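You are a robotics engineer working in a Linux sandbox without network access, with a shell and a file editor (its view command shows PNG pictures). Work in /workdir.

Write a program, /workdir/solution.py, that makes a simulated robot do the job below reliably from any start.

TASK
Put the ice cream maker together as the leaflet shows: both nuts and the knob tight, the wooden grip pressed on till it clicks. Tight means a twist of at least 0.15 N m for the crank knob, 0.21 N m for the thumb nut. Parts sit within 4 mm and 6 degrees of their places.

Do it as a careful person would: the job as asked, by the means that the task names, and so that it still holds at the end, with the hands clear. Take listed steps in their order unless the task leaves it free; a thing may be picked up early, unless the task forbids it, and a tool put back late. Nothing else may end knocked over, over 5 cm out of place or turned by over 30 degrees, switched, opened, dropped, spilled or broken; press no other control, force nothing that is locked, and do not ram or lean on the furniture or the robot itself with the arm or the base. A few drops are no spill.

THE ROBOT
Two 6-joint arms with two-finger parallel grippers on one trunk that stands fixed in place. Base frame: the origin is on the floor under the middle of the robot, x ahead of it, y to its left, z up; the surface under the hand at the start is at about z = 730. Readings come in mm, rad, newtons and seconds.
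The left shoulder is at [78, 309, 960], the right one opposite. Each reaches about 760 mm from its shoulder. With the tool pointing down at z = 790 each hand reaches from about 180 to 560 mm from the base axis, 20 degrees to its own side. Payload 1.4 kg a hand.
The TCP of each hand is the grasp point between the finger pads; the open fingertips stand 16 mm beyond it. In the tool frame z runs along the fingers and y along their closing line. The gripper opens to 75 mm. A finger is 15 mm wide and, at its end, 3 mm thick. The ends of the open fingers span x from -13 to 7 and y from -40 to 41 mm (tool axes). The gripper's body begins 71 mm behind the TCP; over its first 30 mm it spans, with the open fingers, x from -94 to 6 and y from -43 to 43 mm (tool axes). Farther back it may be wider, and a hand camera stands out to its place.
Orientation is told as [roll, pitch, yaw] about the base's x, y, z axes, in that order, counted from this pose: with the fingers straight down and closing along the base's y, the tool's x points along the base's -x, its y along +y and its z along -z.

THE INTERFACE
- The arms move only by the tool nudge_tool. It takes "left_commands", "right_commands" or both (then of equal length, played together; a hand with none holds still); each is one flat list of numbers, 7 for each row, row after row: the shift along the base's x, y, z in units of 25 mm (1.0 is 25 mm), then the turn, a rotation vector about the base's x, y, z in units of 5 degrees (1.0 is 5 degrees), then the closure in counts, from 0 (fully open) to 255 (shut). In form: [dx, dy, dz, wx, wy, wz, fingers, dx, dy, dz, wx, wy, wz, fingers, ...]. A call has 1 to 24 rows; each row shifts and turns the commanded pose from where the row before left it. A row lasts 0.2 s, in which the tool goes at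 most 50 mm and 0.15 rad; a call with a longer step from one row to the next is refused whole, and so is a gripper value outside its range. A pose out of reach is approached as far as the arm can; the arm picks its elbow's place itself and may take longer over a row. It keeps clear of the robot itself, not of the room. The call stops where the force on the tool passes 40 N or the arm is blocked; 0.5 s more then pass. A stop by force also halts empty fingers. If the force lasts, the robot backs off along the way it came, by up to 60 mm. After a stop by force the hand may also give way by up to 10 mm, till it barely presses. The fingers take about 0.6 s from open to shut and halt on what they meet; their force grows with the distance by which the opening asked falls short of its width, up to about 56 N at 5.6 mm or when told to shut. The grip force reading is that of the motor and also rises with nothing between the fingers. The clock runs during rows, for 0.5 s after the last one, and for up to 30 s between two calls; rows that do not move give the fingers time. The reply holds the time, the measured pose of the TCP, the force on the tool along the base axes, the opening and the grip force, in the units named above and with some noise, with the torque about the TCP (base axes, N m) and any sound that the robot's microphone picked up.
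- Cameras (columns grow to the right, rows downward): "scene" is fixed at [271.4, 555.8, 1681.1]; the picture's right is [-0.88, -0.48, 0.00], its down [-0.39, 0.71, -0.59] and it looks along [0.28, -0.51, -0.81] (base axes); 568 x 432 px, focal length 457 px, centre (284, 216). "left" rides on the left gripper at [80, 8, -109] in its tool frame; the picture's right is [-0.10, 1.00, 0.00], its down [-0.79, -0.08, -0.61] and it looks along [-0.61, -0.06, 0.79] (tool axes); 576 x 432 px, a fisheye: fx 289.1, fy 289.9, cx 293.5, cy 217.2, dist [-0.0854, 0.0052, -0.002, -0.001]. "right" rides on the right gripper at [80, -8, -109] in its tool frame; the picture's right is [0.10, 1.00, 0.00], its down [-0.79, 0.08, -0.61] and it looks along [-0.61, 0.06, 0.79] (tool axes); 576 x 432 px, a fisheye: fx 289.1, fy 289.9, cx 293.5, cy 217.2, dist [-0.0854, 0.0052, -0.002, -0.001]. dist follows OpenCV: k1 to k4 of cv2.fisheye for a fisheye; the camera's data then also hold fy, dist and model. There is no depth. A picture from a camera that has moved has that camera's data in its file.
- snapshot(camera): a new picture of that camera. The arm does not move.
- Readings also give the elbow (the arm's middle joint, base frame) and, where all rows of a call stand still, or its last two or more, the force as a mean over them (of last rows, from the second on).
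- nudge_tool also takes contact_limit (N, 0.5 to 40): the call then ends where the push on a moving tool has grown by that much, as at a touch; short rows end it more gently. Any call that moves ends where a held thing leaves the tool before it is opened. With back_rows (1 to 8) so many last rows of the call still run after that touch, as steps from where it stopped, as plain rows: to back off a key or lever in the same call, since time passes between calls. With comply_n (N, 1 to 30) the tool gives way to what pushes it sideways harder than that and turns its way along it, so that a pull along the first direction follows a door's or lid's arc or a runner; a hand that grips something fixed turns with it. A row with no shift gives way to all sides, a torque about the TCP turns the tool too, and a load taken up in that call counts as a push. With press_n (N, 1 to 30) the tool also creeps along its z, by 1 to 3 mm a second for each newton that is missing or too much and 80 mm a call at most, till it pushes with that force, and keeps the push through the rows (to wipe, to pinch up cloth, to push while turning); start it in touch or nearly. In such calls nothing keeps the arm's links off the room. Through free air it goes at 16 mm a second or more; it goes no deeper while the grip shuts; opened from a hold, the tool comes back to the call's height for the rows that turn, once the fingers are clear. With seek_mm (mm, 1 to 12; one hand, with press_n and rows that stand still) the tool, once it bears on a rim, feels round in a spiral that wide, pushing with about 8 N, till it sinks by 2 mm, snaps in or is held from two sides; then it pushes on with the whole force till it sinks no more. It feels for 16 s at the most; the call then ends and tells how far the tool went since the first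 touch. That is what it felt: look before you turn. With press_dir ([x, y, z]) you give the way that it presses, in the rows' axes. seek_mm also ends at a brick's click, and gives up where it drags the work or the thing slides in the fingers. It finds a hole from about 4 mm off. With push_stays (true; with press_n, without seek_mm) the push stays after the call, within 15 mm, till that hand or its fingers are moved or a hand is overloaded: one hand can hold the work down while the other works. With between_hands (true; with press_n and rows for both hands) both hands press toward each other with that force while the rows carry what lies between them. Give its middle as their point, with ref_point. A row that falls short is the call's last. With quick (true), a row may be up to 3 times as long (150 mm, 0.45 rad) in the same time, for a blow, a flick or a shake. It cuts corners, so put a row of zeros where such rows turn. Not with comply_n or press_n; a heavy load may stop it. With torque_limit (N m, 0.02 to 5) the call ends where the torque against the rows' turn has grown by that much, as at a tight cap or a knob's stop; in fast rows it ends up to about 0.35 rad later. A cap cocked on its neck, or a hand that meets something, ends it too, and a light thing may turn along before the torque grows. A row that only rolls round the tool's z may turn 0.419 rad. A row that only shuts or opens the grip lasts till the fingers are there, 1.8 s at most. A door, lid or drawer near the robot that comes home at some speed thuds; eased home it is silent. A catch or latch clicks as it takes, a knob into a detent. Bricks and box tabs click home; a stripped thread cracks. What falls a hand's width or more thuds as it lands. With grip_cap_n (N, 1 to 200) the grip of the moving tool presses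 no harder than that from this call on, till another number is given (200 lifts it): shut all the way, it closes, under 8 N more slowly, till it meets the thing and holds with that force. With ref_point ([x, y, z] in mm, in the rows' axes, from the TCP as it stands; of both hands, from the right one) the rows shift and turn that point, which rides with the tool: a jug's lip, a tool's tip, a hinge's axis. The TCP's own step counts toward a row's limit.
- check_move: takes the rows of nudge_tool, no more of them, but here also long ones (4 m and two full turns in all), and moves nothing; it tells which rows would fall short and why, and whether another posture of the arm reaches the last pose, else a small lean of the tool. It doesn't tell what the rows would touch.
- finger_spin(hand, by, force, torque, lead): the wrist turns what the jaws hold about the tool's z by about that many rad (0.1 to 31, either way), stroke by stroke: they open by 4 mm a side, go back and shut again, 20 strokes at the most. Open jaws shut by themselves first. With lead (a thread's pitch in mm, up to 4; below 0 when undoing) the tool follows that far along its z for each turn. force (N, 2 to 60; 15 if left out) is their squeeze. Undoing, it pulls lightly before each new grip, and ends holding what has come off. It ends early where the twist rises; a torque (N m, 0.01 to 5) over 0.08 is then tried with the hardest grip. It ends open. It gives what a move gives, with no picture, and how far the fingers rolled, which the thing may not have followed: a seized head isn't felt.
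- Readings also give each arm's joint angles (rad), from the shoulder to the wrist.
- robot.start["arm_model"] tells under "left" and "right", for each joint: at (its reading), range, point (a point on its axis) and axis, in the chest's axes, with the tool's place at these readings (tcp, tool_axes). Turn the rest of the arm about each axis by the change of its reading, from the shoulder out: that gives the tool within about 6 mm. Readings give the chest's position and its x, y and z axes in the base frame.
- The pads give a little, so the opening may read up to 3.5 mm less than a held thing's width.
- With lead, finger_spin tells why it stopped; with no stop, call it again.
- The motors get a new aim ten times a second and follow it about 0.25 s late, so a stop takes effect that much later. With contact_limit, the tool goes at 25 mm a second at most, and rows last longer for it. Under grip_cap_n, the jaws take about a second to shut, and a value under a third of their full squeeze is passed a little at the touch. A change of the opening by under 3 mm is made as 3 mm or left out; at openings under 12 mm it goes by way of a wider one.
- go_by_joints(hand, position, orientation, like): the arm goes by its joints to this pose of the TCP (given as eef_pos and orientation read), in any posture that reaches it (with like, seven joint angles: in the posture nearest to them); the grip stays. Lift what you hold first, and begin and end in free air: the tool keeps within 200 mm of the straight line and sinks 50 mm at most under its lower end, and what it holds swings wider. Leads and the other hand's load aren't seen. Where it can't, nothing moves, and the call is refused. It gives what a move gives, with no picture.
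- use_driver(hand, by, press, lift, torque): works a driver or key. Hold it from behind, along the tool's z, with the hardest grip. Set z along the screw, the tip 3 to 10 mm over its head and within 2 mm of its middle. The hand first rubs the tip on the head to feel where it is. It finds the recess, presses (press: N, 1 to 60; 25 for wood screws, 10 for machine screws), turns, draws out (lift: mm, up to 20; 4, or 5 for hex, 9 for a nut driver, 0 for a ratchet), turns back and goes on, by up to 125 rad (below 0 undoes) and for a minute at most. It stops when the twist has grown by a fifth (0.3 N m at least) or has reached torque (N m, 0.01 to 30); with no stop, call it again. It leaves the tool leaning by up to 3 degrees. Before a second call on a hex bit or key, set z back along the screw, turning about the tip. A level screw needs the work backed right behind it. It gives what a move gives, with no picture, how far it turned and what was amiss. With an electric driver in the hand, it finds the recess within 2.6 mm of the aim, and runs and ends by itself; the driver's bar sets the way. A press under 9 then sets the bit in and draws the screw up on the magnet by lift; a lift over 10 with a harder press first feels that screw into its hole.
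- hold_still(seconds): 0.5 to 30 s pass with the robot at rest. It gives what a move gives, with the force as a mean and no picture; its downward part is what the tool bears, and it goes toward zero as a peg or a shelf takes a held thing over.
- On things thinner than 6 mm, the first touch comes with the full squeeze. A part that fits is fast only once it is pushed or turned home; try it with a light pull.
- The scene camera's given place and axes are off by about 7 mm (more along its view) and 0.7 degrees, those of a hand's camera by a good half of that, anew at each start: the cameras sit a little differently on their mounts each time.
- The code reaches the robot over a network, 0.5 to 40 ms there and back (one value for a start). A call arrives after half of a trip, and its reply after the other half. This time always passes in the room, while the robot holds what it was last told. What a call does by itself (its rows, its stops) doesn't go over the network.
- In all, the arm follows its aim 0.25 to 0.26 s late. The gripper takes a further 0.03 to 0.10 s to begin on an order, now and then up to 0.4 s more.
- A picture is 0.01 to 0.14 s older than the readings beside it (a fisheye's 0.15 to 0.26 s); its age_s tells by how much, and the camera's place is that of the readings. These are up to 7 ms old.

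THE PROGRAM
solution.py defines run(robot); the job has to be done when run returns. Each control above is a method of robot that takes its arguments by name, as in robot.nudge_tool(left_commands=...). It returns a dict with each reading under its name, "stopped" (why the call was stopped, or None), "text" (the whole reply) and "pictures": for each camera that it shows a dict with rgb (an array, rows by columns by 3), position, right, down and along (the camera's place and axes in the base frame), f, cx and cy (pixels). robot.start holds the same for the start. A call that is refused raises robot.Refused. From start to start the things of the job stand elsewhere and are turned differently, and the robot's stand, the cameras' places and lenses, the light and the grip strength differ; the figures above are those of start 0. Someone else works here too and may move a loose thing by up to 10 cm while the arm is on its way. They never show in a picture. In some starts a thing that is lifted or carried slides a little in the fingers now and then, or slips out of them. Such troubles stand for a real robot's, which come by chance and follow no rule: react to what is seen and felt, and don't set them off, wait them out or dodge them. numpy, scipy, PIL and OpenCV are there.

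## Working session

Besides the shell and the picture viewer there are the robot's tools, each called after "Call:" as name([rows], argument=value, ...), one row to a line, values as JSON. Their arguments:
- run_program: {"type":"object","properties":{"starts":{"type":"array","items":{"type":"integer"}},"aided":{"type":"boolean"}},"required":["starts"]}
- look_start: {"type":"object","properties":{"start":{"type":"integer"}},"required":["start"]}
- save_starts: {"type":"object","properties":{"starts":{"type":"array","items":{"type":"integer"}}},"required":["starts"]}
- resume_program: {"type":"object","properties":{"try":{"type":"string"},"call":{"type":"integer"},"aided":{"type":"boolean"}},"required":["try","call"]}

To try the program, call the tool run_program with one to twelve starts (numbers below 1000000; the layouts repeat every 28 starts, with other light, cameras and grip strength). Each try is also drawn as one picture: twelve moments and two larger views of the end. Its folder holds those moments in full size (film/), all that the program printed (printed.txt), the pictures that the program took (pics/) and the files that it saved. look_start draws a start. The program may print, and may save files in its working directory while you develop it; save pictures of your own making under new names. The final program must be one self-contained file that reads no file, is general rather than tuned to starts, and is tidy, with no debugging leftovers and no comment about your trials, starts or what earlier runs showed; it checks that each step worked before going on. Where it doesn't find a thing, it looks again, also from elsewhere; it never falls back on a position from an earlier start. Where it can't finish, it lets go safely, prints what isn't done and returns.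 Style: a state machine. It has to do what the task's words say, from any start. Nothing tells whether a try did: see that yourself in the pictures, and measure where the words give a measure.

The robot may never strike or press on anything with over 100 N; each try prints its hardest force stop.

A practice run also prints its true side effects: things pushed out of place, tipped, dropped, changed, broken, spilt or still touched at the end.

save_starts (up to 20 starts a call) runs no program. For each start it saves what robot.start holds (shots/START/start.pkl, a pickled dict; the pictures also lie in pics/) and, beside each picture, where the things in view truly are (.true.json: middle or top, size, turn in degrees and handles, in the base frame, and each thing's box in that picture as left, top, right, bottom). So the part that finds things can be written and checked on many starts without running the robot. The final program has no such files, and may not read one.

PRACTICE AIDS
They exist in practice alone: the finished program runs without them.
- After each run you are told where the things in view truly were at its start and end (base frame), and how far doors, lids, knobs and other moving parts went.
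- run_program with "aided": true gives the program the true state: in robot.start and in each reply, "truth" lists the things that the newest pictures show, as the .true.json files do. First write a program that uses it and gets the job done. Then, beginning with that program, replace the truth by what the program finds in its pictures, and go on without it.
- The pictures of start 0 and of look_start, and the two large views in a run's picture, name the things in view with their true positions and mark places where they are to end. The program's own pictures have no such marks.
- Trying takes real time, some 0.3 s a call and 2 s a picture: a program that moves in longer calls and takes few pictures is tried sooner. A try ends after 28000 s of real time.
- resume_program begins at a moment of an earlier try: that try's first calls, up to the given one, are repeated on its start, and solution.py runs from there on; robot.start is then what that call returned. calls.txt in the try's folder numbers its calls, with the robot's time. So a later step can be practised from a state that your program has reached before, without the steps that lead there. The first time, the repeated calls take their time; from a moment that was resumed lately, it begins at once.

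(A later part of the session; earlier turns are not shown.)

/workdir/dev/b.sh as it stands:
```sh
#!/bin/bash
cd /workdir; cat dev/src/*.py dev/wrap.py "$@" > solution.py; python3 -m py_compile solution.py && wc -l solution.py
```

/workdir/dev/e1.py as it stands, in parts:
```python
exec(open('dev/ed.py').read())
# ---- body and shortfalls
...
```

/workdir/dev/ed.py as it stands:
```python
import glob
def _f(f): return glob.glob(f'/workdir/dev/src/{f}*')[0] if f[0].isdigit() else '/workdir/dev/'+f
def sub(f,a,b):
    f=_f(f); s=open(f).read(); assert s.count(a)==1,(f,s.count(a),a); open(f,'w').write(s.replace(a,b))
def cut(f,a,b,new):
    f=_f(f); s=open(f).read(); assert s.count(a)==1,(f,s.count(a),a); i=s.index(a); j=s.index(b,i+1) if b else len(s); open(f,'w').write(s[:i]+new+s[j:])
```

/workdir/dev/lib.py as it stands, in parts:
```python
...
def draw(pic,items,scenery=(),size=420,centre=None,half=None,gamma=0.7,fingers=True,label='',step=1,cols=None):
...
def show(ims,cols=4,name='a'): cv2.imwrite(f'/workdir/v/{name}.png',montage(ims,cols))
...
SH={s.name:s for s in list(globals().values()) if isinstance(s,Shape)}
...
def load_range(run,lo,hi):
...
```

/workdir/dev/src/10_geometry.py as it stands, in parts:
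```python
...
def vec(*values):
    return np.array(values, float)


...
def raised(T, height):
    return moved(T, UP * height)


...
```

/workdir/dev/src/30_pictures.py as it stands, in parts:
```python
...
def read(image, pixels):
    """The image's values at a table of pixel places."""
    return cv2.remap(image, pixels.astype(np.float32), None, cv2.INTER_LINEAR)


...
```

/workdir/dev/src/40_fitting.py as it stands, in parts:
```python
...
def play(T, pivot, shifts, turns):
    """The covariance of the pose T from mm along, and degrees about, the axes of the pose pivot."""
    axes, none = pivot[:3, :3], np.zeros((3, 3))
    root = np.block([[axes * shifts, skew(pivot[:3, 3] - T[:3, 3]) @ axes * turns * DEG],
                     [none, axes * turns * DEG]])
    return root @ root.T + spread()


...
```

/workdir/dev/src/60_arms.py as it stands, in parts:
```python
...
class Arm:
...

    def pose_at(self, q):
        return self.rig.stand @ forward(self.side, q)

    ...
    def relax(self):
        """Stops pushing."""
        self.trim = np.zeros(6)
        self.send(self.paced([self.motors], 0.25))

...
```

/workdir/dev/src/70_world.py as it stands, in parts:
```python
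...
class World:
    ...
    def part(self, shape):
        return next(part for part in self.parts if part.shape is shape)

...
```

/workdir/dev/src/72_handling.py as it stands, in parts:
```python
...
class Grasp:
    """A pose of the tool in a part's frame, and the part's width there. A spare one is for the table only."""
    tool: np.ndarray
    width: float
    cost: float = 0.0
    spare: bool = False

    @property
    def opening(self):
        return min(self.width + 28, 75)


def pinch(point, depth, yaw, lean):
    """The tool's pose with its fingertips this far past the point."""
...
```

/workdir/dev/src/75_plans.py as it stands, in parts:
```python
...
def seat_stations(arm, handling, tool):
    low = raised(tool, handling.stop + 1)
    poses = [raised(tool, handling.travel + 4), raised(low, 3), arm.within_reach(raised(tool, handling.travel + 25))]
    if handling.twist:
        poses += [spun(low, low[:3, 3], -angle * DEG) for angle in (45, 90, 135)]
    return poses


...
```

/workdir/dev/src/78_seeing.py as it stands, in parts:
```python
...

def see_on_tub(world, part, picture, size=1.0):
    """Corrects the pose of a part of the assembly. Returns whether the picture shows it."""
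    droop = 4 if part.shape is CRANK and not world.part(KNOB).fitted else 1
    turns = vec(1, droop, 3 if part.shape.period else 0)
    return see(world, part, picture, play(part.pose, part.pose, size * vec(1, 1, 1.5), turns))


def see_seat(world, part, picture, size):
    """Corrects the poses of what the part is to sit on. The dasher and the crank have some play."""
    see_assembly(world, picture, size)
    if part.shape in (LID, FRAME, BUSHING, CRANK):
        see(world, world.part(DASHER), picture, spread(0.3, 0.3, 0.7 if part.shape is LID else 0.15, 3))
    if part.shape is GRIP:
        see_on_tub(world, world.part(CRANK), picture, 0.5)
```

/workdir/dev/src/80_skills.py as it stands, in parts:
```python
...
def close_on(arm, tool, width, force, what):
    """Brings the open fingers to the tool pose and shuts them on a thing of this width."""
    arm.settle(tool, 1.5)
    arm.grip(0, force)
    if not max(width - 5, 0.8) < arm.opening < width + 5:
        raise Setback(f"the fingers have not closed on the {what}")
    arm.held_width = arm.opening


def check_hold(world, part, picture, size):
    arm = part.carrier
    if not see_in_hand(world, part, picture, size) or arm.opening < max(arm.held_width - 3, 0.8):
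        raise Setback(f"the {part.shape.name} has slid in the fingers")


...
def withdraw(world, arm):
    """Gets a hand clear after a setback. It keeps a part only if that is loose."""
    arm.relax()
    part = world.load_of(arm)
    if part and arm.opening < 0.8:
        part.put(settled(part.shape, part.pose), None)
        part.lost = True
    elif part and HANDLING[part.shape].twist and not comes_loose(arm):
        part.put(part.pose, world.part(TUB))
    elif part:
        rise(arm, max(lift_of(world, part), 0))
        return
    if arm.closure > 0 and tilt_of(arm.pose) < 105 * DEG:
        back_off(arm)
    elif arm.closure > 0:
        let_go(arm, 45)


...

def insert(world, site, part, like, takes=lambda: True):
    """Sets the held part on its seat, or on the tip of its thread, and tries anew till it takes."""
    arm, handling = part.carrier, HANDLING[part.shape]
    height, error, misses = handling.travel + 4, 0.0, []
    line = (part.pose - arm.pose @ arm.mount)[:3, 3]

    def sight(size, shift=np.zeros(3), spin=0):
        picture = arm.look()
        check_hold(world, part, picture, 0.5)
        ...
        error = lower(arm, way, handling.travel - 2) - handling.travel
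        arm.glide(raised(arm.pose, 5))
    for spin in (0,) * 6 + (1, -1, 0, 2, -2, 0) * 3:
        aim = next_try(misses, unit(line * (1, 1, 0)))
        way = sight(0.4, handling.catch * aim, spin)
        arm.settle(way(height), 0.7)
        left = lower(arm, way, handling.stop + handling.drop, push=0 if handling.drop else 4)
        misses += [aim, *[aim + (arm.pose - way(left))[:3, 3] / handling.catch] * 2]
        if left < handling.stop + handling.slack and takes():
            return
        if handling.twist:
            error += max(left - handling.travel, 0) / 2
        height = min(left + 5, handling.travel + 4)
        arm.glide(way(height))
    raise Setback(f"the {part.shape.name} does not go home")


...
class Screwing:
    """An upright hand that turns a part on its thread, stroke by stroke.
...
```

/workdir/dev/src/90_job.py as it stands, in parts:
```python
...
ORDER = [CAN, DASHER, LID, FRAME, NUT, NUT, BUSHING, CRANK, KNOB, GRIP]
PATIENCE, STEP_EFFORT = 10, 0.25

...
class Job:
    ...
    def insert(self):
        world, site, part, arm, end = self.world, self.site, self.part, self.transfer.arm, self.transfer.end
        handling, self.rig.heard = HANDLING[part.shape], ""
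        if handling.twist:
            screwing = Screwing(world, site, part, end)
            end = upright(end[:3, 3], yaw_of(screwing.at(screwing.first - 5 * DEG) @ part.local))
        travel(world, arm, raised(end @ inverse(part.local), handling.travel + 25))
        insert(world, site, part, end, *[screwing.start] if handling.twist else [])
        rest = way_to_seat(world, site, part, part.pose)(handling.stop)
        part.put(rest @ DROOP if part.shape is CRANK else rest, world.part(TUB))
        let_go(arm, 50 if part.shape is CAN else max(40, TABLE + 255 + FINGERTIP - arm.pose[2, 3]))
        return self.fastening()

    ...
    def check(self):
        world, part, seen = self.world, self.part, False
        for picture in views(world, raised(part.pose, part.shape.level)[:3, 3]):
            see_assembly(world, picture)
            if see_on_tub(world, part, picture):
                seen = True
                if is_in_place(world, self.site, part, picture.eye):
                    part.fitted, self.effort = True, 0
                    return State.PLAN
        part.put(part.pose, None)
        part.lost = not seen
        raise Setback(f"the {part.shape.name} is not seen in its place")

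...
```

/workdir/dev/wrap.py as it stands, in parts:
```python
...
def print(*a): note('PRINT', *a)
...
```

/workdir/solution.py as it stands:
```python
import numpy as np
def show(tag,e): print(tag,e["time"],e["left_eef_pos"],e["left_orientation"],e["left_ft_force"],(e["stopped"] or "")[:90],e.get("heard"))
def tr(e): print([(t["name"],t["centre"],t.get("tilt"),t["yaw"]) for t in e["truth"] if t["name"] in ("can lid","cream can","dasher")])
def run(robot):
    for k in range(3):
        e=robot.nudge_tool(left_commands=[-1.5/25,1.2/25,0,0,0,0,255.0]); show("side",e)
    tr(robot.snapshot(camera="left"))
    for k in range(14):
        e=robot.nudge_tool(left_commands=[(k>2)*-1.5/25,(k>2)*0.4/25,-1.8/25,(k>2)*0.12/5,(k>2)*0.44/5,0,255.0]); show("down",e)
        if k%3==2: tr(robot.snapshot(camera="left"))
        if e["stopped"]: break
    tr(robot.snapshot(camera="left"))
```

```bash
cd /workdir; cat > /tmp/e.py <<'E'
exec(open('dev/ed.py').read())
cut('78','def see_on_tub','def see_seat','''def see_on_tub(world, part, picture, size=1.0, heights=()):
    """Corrects the pose of a part of the assembly, which may be stuck this much higher. Returns whether it is seen."""
    droop = 4 if part.shape is CRANK and not world.part(KNOB).fitted else 1
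    doubt = play(part.pose, part.pose, size * vec(1, 1, 1.5), vec(1, droop, 3 if part.shape.period else 0))
    return see(world, part, picture, doubt, [(raised(part.pose, height), 4 * doubt) for height in heights])


''')
sub('90','''            if see_on_tub(world, part, picture):
''','''            if see_on_tub(world, part, picture, heights=np.arange(8, HANDLING[part.shape].travel, 8)):
''')
sub('90','''        insert(world, site, part, end, *[screwing.start] if handling.twist else [])
''','''        try:
            insert(world, site, part, end, screwing and screwing.start)
        except Setback:
            arm.relax()
            if not arm.is_empty:
                raise
            print(f"The {part.shape.name} has slipped out over its seat.")
''')
sub('90','''        if handling.twist:
            screwing = Screwing(world, site, part, end)
''','''        screwing = Screwing(world, site, part, end) if handling.twist else None
        if screwing:
''')
sub('80','takes=lambda: True):','takes=None):')
sub('80','handling.slack and takes():','handling.slack and (takes is None or takes()):')
sub('60','''    def pose_at(self, q):''','''    @property
    def is_empty(self):
        """Whether the fingers have shut on nothing."""
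        return self.opening < 0.8

    def pose_at(self, q):''')
sub('80','if not max(width - 5, 0.8) < arm.opening < width + 5:','if arm.is_empty or abs(arm.opening - width) > 5:')
sub('80','or arm.opening < max(arm.held_width - 3, 0.8):','or arm.is_empty or arm.opening < arm.held_width - 3:')
sub('80','if part and arm.opening < 0.8:','if part and arm.is_empty:')
E
python3 /tmp/e.py; cat dev/x_until.py; cat > dev/x_until.py <<'E'

DEV['from']='044_start5'; DEV['until']=lambda job,name: name=='PLAN' and job.world.part(LID).fitted
E
bash dev/b.sh dev/x_until.py; cat dev/src/10_geometry.py dev/src/20_meshes.py dev/src/50_calibration.py
```

```text
DEV['until'] = lambda job, name: name == 'FETCH' and job.transfer.seats; DEV['from'] = '037'
2633 solution.py
"""Puts the ice cream maker together as its leaflet shows.

The arms first calibrate themselves from the pictures of their hand cameras.
A state machine then fits one part after another. Each part is found in the
pictures, measured again in the fingers and checked in its place.

Units are mm, rad, N and s. A pose is a 4 x 4 matrix in the base frame.
"""
import itertools
from contextlib import suppress
from copy import copy
from dataclasses import dataclass, field, replace
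from enum import Enum, auto
from functools import cached_property, lru_cache

import cv2
import numpy as np
from scipy import ndimage, sparse
from scipy.linalg import block_diag
from scipy.sparse.csgraph import connected_components, dijkstra
from scipy.spatial import cKDTree
from scipy.spatial.transform import Rotation

TABLE = 730.0
UP = np.array([0.0, 0.0, 1.0])
DEG = np.pi / 180


class Setback(Exception):
    """A step did not work out."""


# ---------------------------------------------------------------- geometry

def vec(*values):
    return np.array(values, float)


def length(v):
    return np.linalg.norm(v, axis=-1)


def unit(v):
    return v / np.maximum(length(v), 1e-9)[..., None]


def wrap(angle, period=2 * np.pi):
    return (angle + period / 2) % period - period / 2


def heading(angle):
    return vec(np.cos(angle), np.sin(angle), 0)


def bearing(v):
    return np.arctan2(v[1], v[0])


def rot_x(a):
    c, s = np.cos(a), np.sin(a)
    return np.array([[1, 0, 0], [0, c, -s], [0, s, c]])


def rot_y(a):
    c, s = np.cos(a), np.sin(a)
    return np.array([[c, 0, s], [0, 1, 0], [-s, 0, c]])


def rot_z(a):
    c, s = np.cos(a), np.sin(a)
    return np.array([[c, -s, 0], [s, c, 0], [0, 0, 1]])


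def rot(rotation_vector):
    return cv2.Rodrigues(np.array(rotation_vector, float))[0]


def rotation_vector(matrix):
    return Rotation.from_matrix(matrix).as_rotvec()


def skew(v):
    """The matrices of the cross product with v."""
    return np.cross(np.eye(3), v[..., None, :])


def pose(position=(0, 0, 0), rotation=np.eye(3)):
    T = np.eye(4)
    T[:3, :3], T[:3, 3] = rotation, position
    return T


def inverse(T):
    return pose(-T[:3, 3] @ T[:3, :3], T[:3, :3].T)


def apply(T, points):
    return np.asarray(points, float) @ T[:3, :3].T + T[:3, 3]


def moved(T, shift=(0, 0, 0), turn=(0, 0, 0)):
    """T shifted, and turned about its own origin, in the base's axes."""
    return pose(T[:3, 3] + shift, rot(turn) @ T[:3, :3])


def raised(T, height):
    return moved(T, UP * height)


def spun(T, centre, angle):
    """T turned about the upright line through the centre."""
    return upright(centre, angle) @ pose(-centre) @ T


def turns(T, period):
    """The pose after each turn about its z by this period, or by small steps if that is 0."""
    return [T @ pose(rotation=rot_z(angle)) for angle in np.arange(0, 6.28, period or 15 * DEG)]


def between(a, b, share):
    shift, turn = difference(b, a)
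    return moved(a, share * shift, share * turn)


def difference(goal, now):
    """The shift and the turn that bring the pose now to the goal."""
    return goal[:3, 3] - now[:3, 3], rotation_vector(goal[:3, :3] @ now[:3, :3].T)


def upright(position, yaw=0.0):
    return pose(position, rot_z(yaw))


def yaw_of(T):
    return bearing(T[:3, 0])


def levelled(T):
    return upright(T[:3, 3], yaw_of(T))


def tilt_of(T):
    return np.arccos(np.clip(T[2, 2], -1, 1))


def apart(a, b):
    """The level distance between two poses."""
    return length(a[:2, 3] - b[:2, 3])


FINGERS_DOWN = np.diag([-1.0, 1.0, -1.0])


def tool_axes(yaw, lean=0.0):
    """Fingers that point down and lean towards yaw, closing across it."""
    return rot_z(yaw) @ rot_y(-lean) @ FINGERS_DOWN


# -------------------------------------------------------------- kinematics

JOINT_LOW = vec(-2.583, -1.536, 0.035, -1.536, 0.035, -2.059)
JOINT_HIGH = vec(3.019, 2.059, 2.62, 1.536, 3.107, 2.059)
UPPER_ARM, WRIST_LINK = 264.0, 74.0
FOREARM = vec(-60, 0, 245)
WRIST_TO_TCP = vec(44, 0, 166.3)


def arm_base(side):
    return vec(60, 300 * side, 960)


def body_gaps(points):
    """How far these points are from the robot's plate, its post and the feet of its arms."""
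    x, y, z = points[:, 0], abs(points[:, 1]), points[:, 2]
    plate = length(np.maximum(np.column_stack([x - 160, y - 433, abs(z - 826) - 32]), 0))
    feet = np.hypot(np.maximum(np.hypot(x - 60, y - 300) - 64, 0), np.maximum(z - 1012, 0))
    return np.min([plate, feet, np.hypot(x + 63, y) - 50], 0)


def chain(side, q):
    """The tool's pose, a point on each joint's axis, and these axes."""
    base, turret = arm_base(side), rot_z(-side * q[0])
    shoulder = base + 20 * turret[:, 0]
    elbow = shoulder + UPPER_ARM * (turret @ rot_y(q[1]))[:, 2]
    wrist = elbow + turret @ rot_y(q[1] + q[2]) @ FOREARM
    link = turret @ rot_y(q[1] + q[2] + q[3])
    centre = wrist + WRIST_LINK * link[:, 2]
    hand = link @ rot_x(-side * (q[4] - np.pi / 2)) @ rot_z(-side * q[5])
    points = np.array([base, shoulder, elbow, wrist, centre, centre])
    axes = np.array([-side * UP, *[turret[:, 1]] * 3, -side * link[:, 0], -side * hand[:, 2]])
    return pose(centre + hand @ WRIST_TO_TCP, hand), points, axes


def forward(side, q):
    return chain(side, q)[0]


def inverse_kinematics(side, T):
    """The joint angles with the elbow up, or None beyond the arm's length."""
    centre = apply(T, -WRIST_TO_TCP) - arm_base(side)
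    azimuth = bearing(centre)
    hand = rot_z(-azimuth) @ T[:3, :3]
    pitch = np.arctan2(hand[0, 2], hand[2, 2]) % (2 * np.pi)
    swing = -np.arcsin(np.clip(hand[1, 2], -1, 1))
    roll = bearing((rot_x(-swing) @ rot_y(-pitch) @ hand)[:, 0])
    out = np.hypot(*centre[:2]) - 20 - WRIST_LINK * np.sin(pitch)
    up = centre[2] - WRIST_LINK * np.cos(pitch)
    fore = np.hypot(FOREARM[0], FOREARM[2])
    cosine = (out ** 2 + up ** 2 - UPPER_ARM ** 2 - fore ** 2) / (2 * UPPER_ARM * fore)
    if abs(cosine) > 1:
        return None
    bend = np.arccos(cosine)
    shoulder = np.arctan2(out, up) - np.arctan2(fore * np.sin(bend), UPPER_ARM + fore * cosine)
    elbow = bend + np.arctan2(-FOREARM[0], FOREARM[2])
    return vec(-side * azimuth, shoulder, elbow, pitch - shoulder - elbow,
               np.pi / 2 - side * swing, -side * roll)


def jacobian(side, q, point):
    """The shift of a point on the hand, and its turn, for each joint."""
    _, points, axes = chain(side, q)
    return np.vstack([np.cross(axes, point - points).T, axes.T])


def sag(side, q, lag=np.zeros(6)):
    """How far the links stand from the motors by flex and by the gears' play."""
    T, points, axes = chain(side, q)
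    centres = np.array([points[1], *(points[1:4] + points[2:5]) / 2, points[4],
                        apply(T, (-44, 0, -100))])
    weights = 9.81e-3 * vec(0, 1.2, 1.0, 0.4, 0.35, 0.7)
    carried = np.cumsum(weights[::-1])[::-1]
    lever = np.cumsum((weights[:, None] * centres)[::-1], 0)[::-1] - carried[:, None] * points
    torque = lever[:, 0] * axes[:, 1] - lever[:, 1] * axes[:, 0]
    loaded = np.tanh(torque / 0.05)
    return DEG * (vec(0, 0.04, 0, 0.37, 0.7, 0) * torque + vec(0, 0, 0, 0.15, 0.11, 0) * loaded
                  + vec(0.16, 0, 0, 0.14, 0.08, 0.07) * np.tanh(lag / 0.003) * (1 - loaded ** 2))


def nominal_mount(side):
    """The hand camera's pose in the tool frame: x right, y down, z along."""
    along = unit(vec(-0.6082, -0.0597 * side, 0.7914))
    down = unit(np.cross(along, vec(-0.0976 * side, 0.9952, 0)))
    return pose((80.1, 7.85 * side, -109.3), np.column_stack([np.cross(down, along), down, along]))


# ------------------------------------------------------------------ meshes

def loft(rings, hollow=False):
    """The solid through a row of rings. A hollow one joins its last ring to its first."""
    rings = np.array(rings, float)
    if not hollow:
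        middles = rings[[0, -1]].mean(1, keepdims=True)
        ends = middles + 1e-4 * (rings[[0, -1]] - middles)
        rings = np.concatenate([ends[:1], rings, ends[1:]])
    a = np.arange(rings.size // 3).reshape(rings.shape[:2])
    b, d = np.roll(a, -1, 1), np.roll(a, -1, 0)
    c = np.roll(b, -1, 0)
    faces = np.concatenate([np.stack([a, b, c], -1), np.stack([a, c, d], -1)]).reshape(-1, 3)
    vertices = rings.reshape(-1, 3)
    return vertices, faces if np.linalg.det(vertices[faces]).sum() > 0 else faces[:, ::-1]


def lathe(*profile, sides=36, hollow=False, x=0.0, phase=0.5):
    """A solid of revolution from (radius, height) pairs, its axis at x."""
    angles = (np.arange(sides) + phase) * 2 * np.pi / sides
    return loft([np.column_stack([x + r * np.cos(angles), r * np.sin(angles), np.full(sides, z)])
                 for r, z in profile], hollow)


def rectangle(xs, ys, z):
    return [(xs[0], ys[0], z), (xs[1], ys[0], z), (xs[1], ys[1], z), (xs[0], ys[1], z)]


def box(xs, ys, zs):
    return loft([rectangle(xs, ys, z) for z in zs])


def placed(T, solid):
    return apply(T, solid[0]), solid[1]


def around(count, *solids):
    """Copies of the solids, evenly turned about z."""
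    return [placed(upright((0, 0, 0), 2 * np.pi * k / count), solid)
            for k in range(count) for solid in solids]


class Mesh:
    """Closed solids, with the edges that a camera can see of them."""

    def __init__(self, *solids):
        self.solids = solids
        starts = np.cumsum([0] + [len(vertices) for vertices, _ in solids])
        self.vertices = np.vstack([vertices for vertices, _ in solids])
        faces = np.vstack([faces + start for (_, faces), start in zip(solids, starts)])
        corners = self.vertices[faces]
        normals = np.cross(corners[:, 1] - corners[:, 0], corners[:, 2] - corners[:, 0])
        real = length(normals) > 0.05
        self.normals = unit(normals)
        self.levels = (self.normals * corners[:, 0]).sum(1)
        self.corners, self.real = corners, real
        sides = np.sort(np.stack([faces, np.roll(faces, 1, 1)], -1).reshape(-1, 2), 1)
        order = np.lexsort(sides.T)
        edges, beside = sides[order[::2]], order.reshape(-1, 2) // 3
        keep = real[beside].all(1)
        self.edges, self.beside = edges[keep], beside[keep]
        self.sharp = self.normals[self.beside].prod(1).sum(1) < np.cos(38 * DEG)

    @lru_cache(None)
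    def skin(self, step):
        """Points on the surface, about step apart."""
        points = []
        for a, b, c in self.corners[self.real]:
            count = int(max(length(b - a), length(c - a)) / step * 1.5) + 1
            u, v = np.nonzero(np.tri(count + 1)[::-1])
            points.append(a + (np.outer(u, b - a) + np.outer(v, c - a)) / count)
        points = np.vstack(points)
        return points[np.unique((points / step).round(), axis=0, return_index=True)[1]]

    def facing(self, eye):
        return self.normals @ eye > self.levels

    def outline(self, eye, step, most):
        """Points on the creases and contours seen from the eye, and their directions."""
        front = self.facing(eye)[self.beside]
        edges = self.edges[(front[:, 0] != front[:, 1]) | (self.sharp & front.any(1))]
        a, b = self.vertices[edges[:, 0]], self.vertices[edges[:, 1]]
        spans = np.r_[0, np.cumsum(length(unit(a - eye) - unit(b - eye)))]
        count = int(np.clip(spans[-1] / step, 1, most))
        at = np.interp((np.arange(count) + 0.5) / count * spans[-1], spans, np.arange(len(spans)))
        index = at.astype(int)
        return a[index] + (at - index)[:, None] * (b - a)[index], unit(b - a)[index]

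    def hides(self, eye, points):
        """Which of the points lie behind this mesh."""
        front = self.facing(eye) & self.real
        corners = (self.corners[front] - eye).astype(np.float32)
        rays = (points - eye).astype(np.float32)
        walls = np.cross(corners, np.roll(corners, 1, 1))
        within = (rays @ walls[:, 0].T >= 0) & (rays @ walls[:, 1].T >= 0)
        ray, face = np.nonzero(within & (rays @ walls[:, 2].T >= 0))
        normals = self.normals[front][face]
        share = (normals * corners[face, 0]).sum(1) / np.minimum((normals * rays[ray]).sum(1), -1e-6)
        hidden = np.zeros(len(points), bool)
        hidden[ray[(1 - share) * length(rays[ray]) > 1.0]] = True
        return hidden


# ------------------------------------------------------------- calibration

def see_fingers(pictures):
    """Where the fingers stand from where the camera's nominal mount would show them."""
    camera = nominal_mount(pictures[0].side)
    still = replace(pictures[0], rgb=np.median([picture.rgb for picture in pictures], 0),
                    tool=pose(), camera=camera)
    root = np.block([[camera[:3, :3] * (2.5, 2.5, 4.5), skew(camera[:3, 3]) * 0.3 * DEG],
                     [np.zeros((3, 3)), np.eye(3) * 0.3 * DEG]])
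    return fit(fingers(round(still.opening)), pose(), root @ root.T, [still])


def features_of(picture):
    grey = cv2.cvtColor(np.clip(picture.tones, 0, 255), cv2.COLOR_RGB2GRAY).astype(np.uint8)
    detector = cv2.SIFT_create(1200, contrastThreshold=0.02, enable_precise_upscale=True)
    spots, looks = detector.detectAndCompute(grey, picture.mask([], 12))
    return picture.lens.rays(np.array([spot.pt for spot in spots])), np.sqrt(looks / looks.sum(1)[:, None])


def matches(a, b, features_a, features_b):
    """The pairs of features that show the same spot in two pictures."""
    (rays_a, looks_a), (rays_b, looks_b) = features_a, features_b
    unlike = 1.0001 - looks_a @ looks_b.T
    i, j = np.arange(len(rays_a)), unlike.argmin(1)
    first, second = np.partition(unlike, 1, 1)[:, :2].T
    plane = np.cross(rays_a @ a.camera[:3, :3].T, rays_b[j] @ b.camera[:3, :3].T)
    good = (unlike.argmin(0)[j] == i) & (first < 0.6 * second)
    good &= abs(plane @ unit(a.eye - b.eye)) < 0.2
    i, j = i[good], j[good]
    if len(i) >= 15:
        agree = cv2.findEssentialMat(rays_a[i, :2] / rays_a[i, 2:], rays_b[j, :2] / rays_b[j, 2:],
                                     np.eye(3), cv2.USAC_ACCURATE, 0.999, 0.005)[1]
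        if agree is not None and agree.sum() >= 15:
            return np.column_stack([i, j])[agree.ravel() > 0]
    return np.zeros((0, 2), int)


def sightings_in(pictures):
    """For spots of the room seen three times or more: picture, spot and ray of each sighting."""
    features = [features_of(picture) for picture in pictures]
    starts = np.cumsum([0] + [len(rays) for rays, _ in features])
    pairs = np.vstack([matches(pictures[i], pictures[j], features[i], features[j]) + starts[[i, j]]
                       for i, j in itertools.combinations(range(len(pictures)), 2)])
    links = sparse.coo_matrix((np.ones(len(pairs)), pairs.T), shape=(starts[-1],) * 2)
    spot = connected_components(links, directed=False)[1]
    view = np.repeat(np.arange(len(pictures)), np.diff(starts))
    both = spot * len(pictures) + view
    keep = np.bincount(both)[both] == 1
    keep &= np.bincount(spot, keep)[spot] >= 3
    rays = np.vstack([rays for rays, _ in features])
    return view[keep], np.unique(spot[keep], return_inverse=True)[1], rays[keep]


def block_rows(blocks, columns):
    """A sparse matrix with one block in each row of blocks."""
    return sparse.bsr_matrix((blocks, columns, np.arange(len(blocks) + 1))).tocsr()


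def calibrate(pictures):
    """Each arm's joint offsets and camera mount, by bundle adjustment of its pictures.

    The unknowns are, for each arm, six joint offsets and six corrections to what
    the fingers tell of the mount, then six small joint errors for each picture.
    The pictures get their corrected poses. The spots of the room are returned too.
    """
    hands = {side: see_fingers([p for p in pictures if p.side == side]) for side in (1, -1)}
    stiffness = block_diag(*[block for hand in hands.values() for block in (
        np.eye(6) / (3 * DEG) ** 2, np.linalg.inv(hand.covariance + spread(0.2, 0.3, 0.03, 0.03)))],
        np.eye(6 * len(pictures)) / (0.1 * DEG) ** 2)
    x = np.zeros((4 + len(pictures), 6))

    def mount(side):
        return inverse(moved(hands[side].pose, x[2 - side, :3], x[2 - side, 3:])) @ nominal_mount(side)

    def place_cameras():
        rates = np.zeros((len(pictures), 6, *x.shape))
        for k, p in enumerate(pictures):
            q = p.joints + x[1 - p.side] + x[4 + k]
            p.tool = forward(p.side, q)
            p.camera = p.tool @ mount(p.side)
            axes = p.tool[:3, :3]
            rates[k, :, 1 - p.side] = rates[k, :, 4 + k] = jacobian(p.side, q, p.eye)
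            rates[k, :, 2 - p.side] = np.block([[-axes, skew(p.eye - p.tool[:3, 3]) @ axes],
                                                [np.zeros((3, 3)), -axes]])
        cameras = np.array([p.camera for p in pictures])[view]
        return cameras[:, :3, 3], np.einsum("nij,nj->ni", cameras[:, :3, :3], rays), rates.reshape(-1, x.size)

    def per_spot(values):
        sums = np.zeros((spot.max() + 1, *values.shape[1:]))
        np.add.at(sums, spot, values)
        return sums

    view, spot, rays = sightings_in(pictures)
    eyes, seen, rates = place_cameras()
    across = np.eye(3) * 1.002 - seen[:, :, None] * seen[:, None]
    spots = np.linalg.solve(per_spot(across), per_spot(across @ (eyes + 1000 * seen)[..., None]))[..., 0]
    for tolerance in np.r_[np.geomspace(0.08, 0.0015, 22), [0.0015] * 8]:
        distance = length(spots[spot] - eyes)[:, None, None]
        expected = unit(spots[spot] - eyes)
        misses = length(expected - seen)
        weights = (tolerance ** 2 + misses ** 2)[:, None, None] ** -0.5
        by_spot = weights * (np.eye(3) - expected[:, :, None] * expected[:, None]) / distance
        own = per_spot(by_spot.transpose(0, 2, 1) @ by_spot + np.eye(3) / (0.5 * distance) ** 2)
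        own = block_rows(np.linalg.inv(own), np.arange(len(own)))
        by_view = block_rows(np.concatenate([-by_spot, weights * skew(seen)], 2), view)
        by_view.resize(by_view.shape[0], len(rates))
        by_spot, errors = block_rows(by_spot, spot), (weights[:, 0] * (expected - seen)).ravel()
        shared, pull = by_view.T @ by_spot, by_spot.T @ errors
        reduced = (by_view.T @ by_view - shared @ own @ shared.T).toarray()
        step = -np.linalg.solve(stiffness + rates.T @ reduced @ rates, stiffness @ x.ravel()
                                + rates.T @ (by_view.T @ errors - shared @ (own @ pull)))
        spots -= (own @ (pull + shared.T @ (rates @ step))).reshape(-1, 3)
        x += step.reshape(x.shape)
        eyes, seen, rates = place_cameras()
    if np.median(np.bincount(view, misses < 0.004)) < 20:
        raise Setback("the cameras' pictures do not agree")
    agreeing = (misses < 0.003)[:, None]
    sure = (per_spot(agreeing)[:, 0] >= 3) & (length(per_spot(agreeing * seen)) < 0.985 * per_spot(agreeing)[:, 0])
    return {side: (x[1 - side], mount(side)) for side in hands}, spots[sure]
```

Call:
resume_program(try="044_start5", call=257, aided=true)

```text
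start 5: the program ran to its end; ended at 404 s after 31 calls; force stops 0; side effects: none; picture: runs/049_start5/film.png
truly, at the start (base frame, mm): wooden tub middle [529.0, 177.0, 830.0], turned 107.0 degrees; cream can middle [310.0, 203.0, 802.0], turned 17.0 degrees; dasher middle [428.0, 406.0, 842.0], turned -169.0 degrees; can lid middle [283.0, 436.0, 744.0], turned -74.0 degrees; top frame middle [434.0, -390.0, 744.0], turned 171.0 degrees; white bushing middle [259.0, 84.0, 734.0], turned 89.0 degrees; crank middle [325.0, -195.0, 748.0], turned -119.0 degrees; thumb nut middle [518.0, -72.0, 737.0], turned 43.0 degrees; thumb nut middle [465.0, -319.0, 737.0], turned -6.0 degrees; crank knob middle [367.0, -14.0, 739.0], turned -49.0 degrees; wooden grip middle [304.0, -290.0, 742.0], turned -30.0 degrees
truly, at the end (base frame, mm): wooden tub middle [412.0, 201.0, 831.0], turned 75.0 degrees; cream can middle [413.0, 200.0, 814.0], turned 25.0 degrees; dasher middle [412.0, 199.0, 858.0], turned 164.0 degrees; can lid middle [412.0, 200.0, 893.0], turned -42.0 degrees; top frame middle [434.0, -390.0, 744.0], turned 171.0 degrees; white bushing middle [259.0, 84.0, 734.0], turned 89.0 degrees; crank middle [325.0, -195.0, 748.0], turned -119.0 degrees; thumb nut middle [518.0, -72.0, 737.0], turned 43.0 degrees; thumb nut middle [465.0, -319.0, 737.0], turned -6.0 degrees; crank knob middle [367.0, -14.0, 739.0], turned -49.0 degrees; wooden grip middle [304.0, -290.0, 742.0], turned -30.0 degrees
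calls 288 wall 42 cpu 3 fitted 3
```

```bash
cd /workdir; sed -i 's/^PATIENCE, STEP_EFFORT = 10, 0.25/PATIENCE, STEP_EFFORT = 15, 0.25/' dev/src/90_job.py; bash dev/b.sh; df -h /workdir | tail -1; du -sh runs
```

```text
2631 solution.py
/dev/vda        252G  2.5G   79G   4% /
878M	runs
```

Call:
run_program(starts=[12,13,15,16,17,18], aided=true)

```text
start 12: the program ran to its end; ended at 1805 s after 1094 calls; force stops 0; side effects: none; picture: runs/050_start12/film.png
truly, at the start (base frame, mm): wooden tub middle [675.0, 102.0, 830.0], turned 34.0 degrees; cream can middle [421.0, 232.0, 802.0], turned 102.0 degrees; dasher middle [562.0, 339.0, 842.0], turned -173.0 degrees; can lid middle [401.0, 371.0, 744.0], turned -82.0 degrees; top frame middle [637.0, -252.0, 744.0], turned -99.0 degrees; white bushing middle [448.0, -280.0, 734.0], turned 124.0 degrees; crank middle [389.0, -18.0, 748.0], turned -56.0 degrees; thumb nut middle [445.0, -419.0, 737.0], turned -70.0 degrees; thumb nut middle [392.0, -99.0, 737.0], turned 117.0 degrees; crank knob middle [534.0, -371.0, 739.0], turned 143.0 degrees; wooden grip middle [491.0, -183.0, 742.0], turned -122.0 degrees
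truly, at the end (base frame, mm): wooden tub middle [395.0, 188.0, 830.0], turned 75.0 degrees; cream can middle [395.0, 187.0, 814.0], turned 100.0 degrees; can lid middle [395.0, 187.0, 893.0], turned 158.0 degrees; top frame middle [395.0, 187.0, 925.0], turned -105.0 degrees; white bushing middle [395.0, 187.0, 943.0], turned 172.0 degrees; crank middle [376.0, 158.0, 966.0], turned -122.0 degrees; thumb nut middle [367.0, 84.0, 928.0], turned -14.0 degrees; thumb nut middle [424.0, 292.0, 928.0], turned 176.0 degrees; crank knob middle [395.0, 187.0, 970.0], turned -90.0 degrees; wooden grip middle [356.0, 126.0, 985.0], turned -111.0 degrees
calls 1094 wall 2920 cpu 109 fitted 10

start 13: the program ran to its end; ended at 1790 s after 1109 calls; force stops 0; side effects: none; picture: runs/050_start13/film.png
truly, at the start (base frame, mm): wooden tub middle [534.0, 132.0, 830.0], turned 1.0 degrees; cream can middle [314.0, 214.0, 802.0], turned 86.0 degrees; dasher middle [469.0, 330.0, 842.0], turned 36.0 degrees; can lid middle [307.0, 474.0, 744.0], turned 27.0 degrees; top frame middle [477.0, -143.0, 744.0], turned -89.0 degrees; white bushing middle [412.0, -130.0, 734.0], turned 61.0 degrees; crank middle [385.0, -219.0, 748.0], turned 168.0 degrees; thumb nut middle [630.0, -29.0, 737.0], turned -19.0 degrees; thumb nut middle [339.0, 105.0, 737.0], turned 14.0 degrees; crank knob middle [598.0, -127.0, 739.0], turned 43.0 degrees; wooden grip middle [372.0, -68.0, 742.0], turned -26.0 degrees
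truly, at the end (base frame, mm): wooden tub middle [371.0, 137.0, 830.0], turned 59.0 degrees; cream can middle [371.0, 137.0, 814.0], turned 66.0 degrees; can lid middle [372.0, 137.0, 893.0], turned 41.0 degrees; top frame middle [372.0, 137.0, 925.0], turned -121.0 degrees; white bushing middle [371.0, 137.0, 943.0], turned 103.0 degrees; crank middle [362.0, 104.0, 966.0], turned -105.0 degrees; thumb nut middle [426.0, 230.0, 928.0], turned 117.0 degrees; thumb nut middle [316.0, 45.0, 928.0], turned 119.0 degrees; crank knob middle [371.0, 138.0, 970.0], turned -134.0 degrees; wooden grip middle [353.0, 68.0, 985.0], turned -90.0 degrees
calls 1109 wall 3012 cpu 124 fitted 10

start 15: the program ran to its end; ended at 2632 s after 1660 calls; force stops 0; side effects: none; picture: runs/050_start15/film.png
truly, at the start (base frame, mm): wooden tub middle [594.0, 185.0, 830.0], turned 122.0 degrees; cream can middle [315.0, 274.0, 802.0], turned 100.0 degrees; dasher middle [456.0, 472.0, 842.0], turned -109.0 degrees; can lid middle [318.0, 503.0, 744.0], turned 101.0 degrees; top frame middle [408.0, -252.0, 744.0], turned -107.0 degrees; white bushing middle [597.0, -10.0, 734.0], turned -31.0 degrees; crank middle [315.0, -31.0, 748.0], turned 14.0 degrees; thumb nut middle [399.0, 58.0, 737.0], turned -178.0 degrees; thumb nut middle [487.0, -57.0, 737.0], turned -174.0 degrees; crank knob middle [374.0, 170.0, 739.0], turned 56.0 degrees; wooden grip middle [602.0, -104.0, 742.0], turned 87.0 degrees
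truly, at the end (base frame, mm): wooden tub middle [407.0, 243.0, 830.0], turned 81.0 degrees; cream can middle [407.0, 242.0, 814.0], turned 91.0 degrees; can lid middle [407.0, 242.0, 893.0], turned 97.0 degrees; top frame middle [406.0, 242.0, 925.0], turned -99.0 degrees; white bushing middle [407.0, 242.0, 943.0], turned -56.0 degrees; crank middle [376.0, 226.0, 966.0], turned -151.0 degrees; thumb nut middle [390.0, 136.0, 928.0], turned -73.0 degrees; thumb nut middle [424.0, 350.0, 928.0], turned 151.0 degrees; crank knob middle [407.0, 243.0, 970.0], turned 120.0 degrees; wooden grip middle [344.0, 208.0, 985.0], turned 165.0 degrees
calls 1660 wall 4574 cpu 230 fitted 10 lost thumb nut (array([415., -78., 740.]), 0) true ([390.0, 135.0, 928.0], 0) ([420.0, -84.0, 737.0], 0) Setback: the crank does not go home. Setback: the tub is not where it was. lost tub (array([394., 251., 831.]), 0) true ([407.0, 243.0, 830.0], 0) Setback: the right arm did not get through (out of reach).

start 16: the program ran to its end; ended at 2622 s after 1706 calls; force stops 0; side effects: none; picture: runs/050_start16/film.png
truly, at the start (base frame, mm): wooden tub middle [617.0, 43.0, 830.0], turned 90.0 degrees; cream can middle [299.0, 194.0, 802.0], turned -127.0 degrees; dasher middle [511.0, 239.0, 842.0], turned 165.0 degrees; can lid middle [339.0, 365.0, 744.0], turned -72.0 degrees; top frame middle [512.0, -238.0, 744.0], turned 107.0 degrees; white bushing middle [427.0, 36.0, 734.0], turned 112.0 degrees; crank middle [332.0, -375.0, 748.0], turned -22.0 degrees; thumb nut middle [410.0, -89.0, 737.0], turned 56.0 degrees; thumb nut middle [419.0, -194.0, 737.0], turned -45.0 degrees; crank knob middle [257.0, -158.0, 739.0], turned 124.0 degrees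; wooden grip middle [329.0, -129.0, 742.0], turned -63.0 degrees
truly, at the end (base frame, mm): wooden tub middle [362.0, 143.0, 830.0], turned 65.0 degrees; cream can middle [363.0, 144.0, 814.0], turned -141.0 degrees; can lid middle [363.0, 143.0, 893.0], turned -114.0 degrees; top frame middle [362.0, 143.0, 925.0], turned -114.0 degrees; white bushing middle [363.0, 143.0, 943.0], turned 171.0 degrees; crank middle [338.0, 119.0, 966.0], turned -135.0 degrees; thumb nut middle [317.0, 45.0, 928.0], turned 69.0 degrees; thumb nut middle [407.0, 241.0, 928.0], turned 26.0 degrees; crank knob middle [363.0, 143.0, 970.0], turned 139.0 degrees; wooden grip middle [312.0, 92.0, 985.0], turned -59.0 degrees
calls 1706 wall 4102 cpu 199 fitted 10 lost tub (array([356., 140., 830.]), 0) true ([362.0, 143.0, 830.0], 0) Setback: the tub is not where it was. lost tub (array([356., 140., 831.]), 0) true ([362.0, 143.0, 830.0], 0) Setback: the tub is not where it was. lost tub (array([356., 140., 831.]), 0) true ([362.0, 143.0, 830.0], 0)

start 17: the program ran to its end; ended at 2309 s after 1433 calls; force stops 0; side effects: none; picture: runs/050_start17/film.png
truly, at the start (base frame, mm): wooden tub middle [629.0, 136.0, 830.0], turned 180.0 degrees; cream can middle [424.0, 167.0, 802.0], turned 4.0 degrees; dasher middle [429.0, 294.0, 842.0], turned -165.0 degrees; can lid middle [286.0, 252.0, 744.0], turned -99.0 degrees; top frame middle [287.0, -56.0, 744.0], turned 96.0 degrees; white bushing middle [369.0, -261.0, 734.0], turned 45.0 degrees; crank middle [611.0, -102.0, 748.0], turned -86.0 degrees; thumb nut middle [401.0, 73.0, 737.0], turned 111.0 degrees; thumb nut middle [472.0, -166.0, 737.0], turned 157.0 degrees; crank knob middle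 [368.0, 10.0, 739.0], turned -153.0 degrees; wooden grip middle [539.0, -119.0, 742.0], turned 151.0 degrees
truly, at the end (base frame, mm): wooden tub middle [324.0, 243.0, 830.0], turned -103.0 degrees; cream can middle [324.0, 243.0, 814.0], turned 24.0 degrees; can lid middle [324.0, 243.0, 893.0], turned 116.0 degrees; top frame middle [324.0, 243.0, 925.0], turned 77.0 degrees; white bushing middle [323.0, 243.0, 943.0], turned 77.0 degrees; crank middle [325.0, 209.0, 966.0], turned -87.0 degrees; thumb nut middle [300.0, 137.0, 928.0], turned 148.0 degrees; thumb nut middle [348.0, 348.0, 928.0], turned 96.0 degrees; crank knob middle [323.0, 244.0, 970.0], turned -12.0 degrees; wooden grip middle [327.0, 172.0, 985.0], turned 175.0 degrees
truly, parts that move: radio tuning knob turns from 0 (shut) to 270 (open) degrees: 0 at the start, 0 to 0 on the way, 0 at the end; radio volume knob turns from 0 (shut) to 270 (open) degrees: 0 at the start, 0 to 0 on the way, 0 at the end
calls 1433 wall 3744 cpu 176 fitted 10 lost thumb nut (array([ 417., -163.,  733.]), 0) true ([300.0, 137.0, 928.0], 0) ([413.0, -166.0, 737.0], 180) lost thumb nut (array([ 417., -161.,  736.]), 180) true ([300.0, 137.0, 928.0], 0) ([413.0, -166.0, 737.0], 18 lost thumb nut (array([ 398., -169.,  736.]), 0) true ([300.0, 137.0, 928.0], 0) ([393.0, -174.0, 737.0], 0) Setback: the tub is not where it was. lost tub (array([325., 244., 830.]), 0) true ([324.0, 243.0, 830.0], 0)

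start 18: the program ran to its end; ended at 1770 s after 1087 calls; force stops 0; side effects: none; picture: runs/050_start18/film.png
truly, at the start (base frame, mm): wooden tub middle [603.0, 149.0, 830.0], turned 109.0 degrees; cream can middle [409.0, 374.0, 802.0], turned -90.0 degrees; dasher middle [604.0, 439.0, 842.0], turned 156.0 degrees; can lid middle [258.0, 479.0, 744.0], turned 59.0 degrees; top frame middle [429.0, -137.0, 744.0], turned -95.0 degrees; white bushing middle [266.0, -16.0, 734.0], turned 51.0 degrees; crank middle [343.0, 217.0, 748.0], turned -47.0 degrees; thumb nut middle [376.0, 120.0, 737.0], turned 68.0 degrees; thumb nut middle [365.0, -179.0, 737.0], turned 63.0 degrees; crank knob middle [557.0, -207.0, 739.0], turned -180.0 degrees; wooden grip middle [365.0, -313.0, 742.0], turned 147.0 degrees
truly, at the end (base frame, mm): wooden tub middle [343.0, 153.0, 830.0], turned 64.0 degrees; cream can middle [343.0, 153.0, 814.0], turned -115.0 degrees; can lid middle [343.0, 153.0, 893.0], turned -105.0 degrees; top frame middle [343.0, 153.0, 925.0], turned -117.0 degrees; white bushing middle [343.0, 153.0, 943.0], turned 95.0 degrees; crank middle [318.0, 130.0, 966.0], turned -138.0 degrees; thumb nut middle [391.0, 250.0, 928.0], turned -152.0 degrees; thumb nut middle [295.0, 57.0, 928.0], turned 133.0 degrees; crank knob middle [343.0, 153.0, 970.0], turned -13.0 degrees; wooden grip middle [290.0, 105.0, 985.0], turned -163.0 degrees
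calls 1087 wall 3040 cpu 104 fitted 10
```

```bash
cd /workdir; for s in 15 16 17; do echo == $s; grep "PRINT Set\|  at \|TEXT\|slipped" runs/050_start$s/notes.txt | cut -c1-150; done;  for s in 12 13 15 16 17 18; do awk '/ FETCH /{if(p)printf "%s:%d ",p,n; p=$4; n=0} / lower /{n++} END{print p":"n}' runs/050_start$s/notes.txt; done; grep -h "see tub.*NONE" runs/050*/notes.txt | cut -c1-100; grep -h "lower from 9[0-9].*(3.3)" runs/050*/notes.txt | cut -c1-90
```

```text
== 15
[301 426s]   at fetch:2420 take:1995 check_hold:1928
[301 426s] PRINT Setback: the top frame has slid in the fingers.
[303 429s]   at recover:2476 withdraw:1963 relax:1019 send:977
[303 429s] PRINT Setback: the left arm did not get through (stopped in row 1 (left hand): the held thing left the tool; the commanded pose is now the 
[585 914s]   at fetch:2420 take:1994 rise:1913 glide:1010 send:977
[585 914s] PRINT Setback: the right arm did not get through (stopped in row 6 (right hand): the held thing left the tool; the commanded pose is now th
[676 1051s]   at fetch:2420 take:1994 rise:1913 glide:1010 send:977
[676 1051s] PRINT Setback: the right arm did not get through (stopped in row 6 (right hand): the held thing left the tool; the commanded pose is now t
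[1240 1927s]   at insert:2435 insert:2091
[1240 1927s] PRINT Setback: the crank does not go home.
[1341 2070s]   at insert:2435 insert:2085 start:2221 steady:2217 steady_crank:2161 see_assembly:1834
[1341 2070s] PRINT Setback: the tub is not where it was.
[1594 2532s]   TEXT right hand out of reach, approached as far as the arm can: row 1 (row 1: the arm can't take that pose from this posture; short by 
[1594 2532s]   at put_down:2424 put_down:2029 let_go:1933 grip:1042 send:977
[1594 2532s] PRINT Setback: the right arm did not get through (out of reach).
[1650 2619s]   TEXT heard: snap
== 16
[130 187s]   at fetch:2420 take:1994 rise:1913 glide:1010 send:977
[130 187s] PRINT Setback: the left arm did not get through (stopped in row 6 (left hand): the held thing left the tool; the commanded pose is now the 
[442 609s]   at fetch:2420 take:1994 rise:1913 glide:1010 send:977
[442 609s] PRINT Setback: the right arm did not get through (stopped in row 6 (right hand): the held thing left the tool; the commanded pose is now th
[1119 1725s]   at insert:2435 insert:2085 start:2221 steady:2217 steady_crank:2161 see_assembly:1834
[1119 1725s] PRINT Setback: the tub is not where it was.
[1188 1811s]   at search:2370
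[1188 1811s] PRINT Setback: the tub is not found.
[1257 1902s]   at screw:2449 approach:2238 steady:2217 steady_crank:2161 see_assembly:1834
[1257 1902s] PRINT Setback: the tub is not where it was.
[1326 1994s]   at screw:2449 approach:2238 steady:2217 steady_crank:2161 see_assembly:1834
[1326 1994s] PRINT Setback: the tub is not where it was.
[1395 2085s]   at screw:2449 approach:2238 steady:2217 steady_crank:2161 see_assembly:1834
[1395 2085s] PRINT Setback: the tub is not where it was.
[1696 2607s]   TEXT heard: snap
== 17
[371 509s]   at fetch:2420 take:1994 rise:1913 glide:1010 send:977
[371 509s] PRINT Setback: the left arm did not get through (stopped in row 6 (left hand): the held thing left the tool; the commanded pose is now the 
[627 961s]   at put_down:2424 put_down:2020 travel:1874 swing:994 send:977
[627 961s] PRINT Setback: the right arm did not get through (stopped in row 7 (right hand): the held thing left the tool; the commanded pose is now th
[1075 1701s]   at insert:2435 insert:2085 start:2221 steady:2217 steady_crank:2161 see_assembly:1834
[1075 1701s] PRINT Setback: the tub is not where it was.
[1423 2295s]   TEXT heard: snap
can:1 lid:1 crank:1 can:1 dasher:1 lid:1 top:1 thumb:2 thumb:1 thumb:4 bushing:1 crank:2 knob:1 knob:2 wooden:3
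can:1 thumb:1 can:1 dasher:1 lid:1 top:1 thumb:3 thumb:1 thumb:2 bushing:1 crank:2 knob:1 knob:2 wooden:2
can:1 knob:1 can:1 dasher:1 lid:1 top:0 top:1 thumb:2 thumb:0 thumb:0 thumb:1 thumb:2 bushing:1 crank:25 crank:1 knob:3 wooden:1 wooden:2
can:1 dasher:1 lid:0 lid:1 bushing:1 can:1 dasher:1 lid:1 top:0 top:5 thumb:6 thumb:1 thumb:2 bushing:1 crank:1 crank:2 knob:2 wooden:2
can:1 dasher:1 lid:1 can:1 dasher:1 lid:1 top:1 thumb:0 thumb:2 thumb:0 thumb:1 thumb:1 thumb:2 bushing:1 crank:1 crank:1 knob:5 knob:3 wooden:5
thumb:1 crank:1 can:1 dasher:1 lid:1 top:3 thumb:2 thumb:1 thumb:2 bushing:1 crank:1 knob:1 knob:3 wooden:2
[1340 2069s]   see tub 0.32/162 0.33/162 [1.  5.7 0.7] [-0.  -0.1  0.3] NONE
[1118 1723s]   see tub 0.33/138 0.36/138 [-7.7 -6.3  0.5] [-0.1  0.7 -0.4] NONE
[1257 1902s]   see tub 0.32/146 0.31/146 [-1.4 -2.8  0.4] [-0.6 -0.4 -0.6] NONE
[1326 1994s]   see tub 0.31/153 0.35/149 [-2.3 -7.1  0.3] [-1.3  0.1 -0.9] NONE
[1395 2085s]   see tub 0.31/147 0.34/142 [-0.2 -9.7  0.8] [-1.1 -0.6  0.8] NONE
[1074 1700s]   see tub 0.30/113 0.37/110 [0.4 3.8 0.7] [-0.1 -0.1  0.1] NONE
[330 456s]  lower from 94.3 to 3.4 (3.3) in 13 [ 0.5 -0.7] [-0.2 -0.  -0. ]
[292 421s]  lower from 96.5 to 4.2 (3.3) in 12 [-0.8 -0. ] [0.3 0.4 0.1]
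[283 402s]  lower from 95.6 to 4.0 (3.3) in 11 [-0.2  0.6] [-0.1  0.3  0.1]
[426 585s]  lower from 93.7 to 3.5 (3.3) in 13 [ 0.6 -0.2] [0.1 0.  0.1]
[317 435s]  lower from 94.3 to 2.6 (3.3) in 12 [-0.2 -0.6] [-0.1  0.5  0.1]
[292 410s]  lower from 97.1 to 2.9 (3.3) in 13 [0.5 0.5] [-0.2 -0.1  0.1]
```

```bash
cd /workdir; for r in runs/044*/notes.txt runs/050*/notes.txt; do awk -v r=$r '/FETCH knob/{k=1} k&&/see tub/{t=$0} k&&/see crank/&&!d{print substr(r,6,12), substr(t,1,80), "|", substr($0,12,70); d=1}' $r; done | sed 's/  */ /g'; cat > /tmp/a.py <<'E'
exec(open('dev/lib.py').read())
ims=[]
for run,n in (('050_start15',1340),('050_start16',1118),('050_start17',1074)):
    p=load_range(run,n,n)[0]; items=[(SH[a].mesh,T) for a,_,c,T in p.e['parts'] if a!='wooden grip']
    ims.append(draw(p,items,centre=vec(288,216),half=230,size=520,label=run,cols=[(255,0,255)]))
show(ims,3)
E
python3 /tmp/a.py
```

```text
044_start11/ [1106 1728s] see tub 0.36/132 0.37/133 [0.6 3.8 0.9] [-0. -0.3 -0.7] | ] see crank 0.42/125 0.43/137 [ 0.4 -0.2 -1.8] [2.2 0.2 1.1] 
044_start14/ [1019 1601s] see tub 0.60/277 [-0.2 -0.7 -0.8] [ 0.1 0. -0.1] | ] see crank 0.62/276 [-0.9 -3.2 -1.3] [-0.4 0.5 -0.4] 
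044_start19/ [1253 1986s] see tub 0.39/147 0.37/150 [-4.3 -0.1 0.3] [ 0. 0.5 -0.4] | ] see crank 0.51/160 0.53/194 [ 1.1 -0.8 -3.7] [ 1.6 -2.7 2.1] 
044_start4/n [1056 1622s] see tub 0.38/164 0.38/164 [-2.8 -0.8 -1.5] [-0.4 0.2 -0.3] | ] see crank 0.48/121 0.50/125 [-0.9 -0.3 -0.9] [ 0.3 -0.5 0.9] 
044_start9/n [872 1394s] see tub 0.43/129 0.43/129 [-2.5 0.7 -0.3] [-0.2 -0. 0. ] | see crank 0.40/106 0.43/103 [ 0.4 0.4 -1.6] [1.1 0.2 0.9] 
050_start12/ [885 1418s] see tub 0.34/114 0.35/119 [-4.9 -2. -0.8] [ 0.3 0.3 -0. ] | see crank 0.52/85 0.51/92 [ 0.4 0.5 -3.4] [ 8. -2.1 0.7] 
050_start13/ [915 1436s] see tub 0.36/157 0.37/157 [-2.2 1.4 0.3] [-0.1 0.1 0. ] | see crank 0.50/125 0.51/126 [ 1.2 -0.5 0.4] [-1.6 -0.1 -0.1] 
050_start15/ [988 1588s] see tub 0.55/183 0.57/188 [ 2.2 -0.6 -0.4] [-0.1 -0.7 -0. ] | see crank 0.50/286 0.58/295 [ 1. -1.8 1.3] [ 0.1 -0.4 -0.1] 
050_start16/ [1464 2175s] see tub 0.33/150 0.37/143 [-6.2 -2.7 2.5] [-0.5 0.8 -0. ] | ] see crank 0.59/168 [ 0.1 0.4 -1.8] [ 0.7 -2.1 2.8] 
050_start17/ [1202 1874s] see tub 0.36/111 0.33/117 [0.9 2.3 1.1] [-0. -0. 0.1] | ] see crank 0.41/68 0.40/65 [ 0. -0. 0.1] [ 1. 0.4 -0.1] 
050_start18/ [840 1336s] see tub 0.45/149 0.43/151 [-3.3 -0.6 0.5] [-0.4 -0. 0.3] | see crank 0.58/164 [-0.9 0.6 -1.8] [-1.3 1.1 -1.2] 
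```

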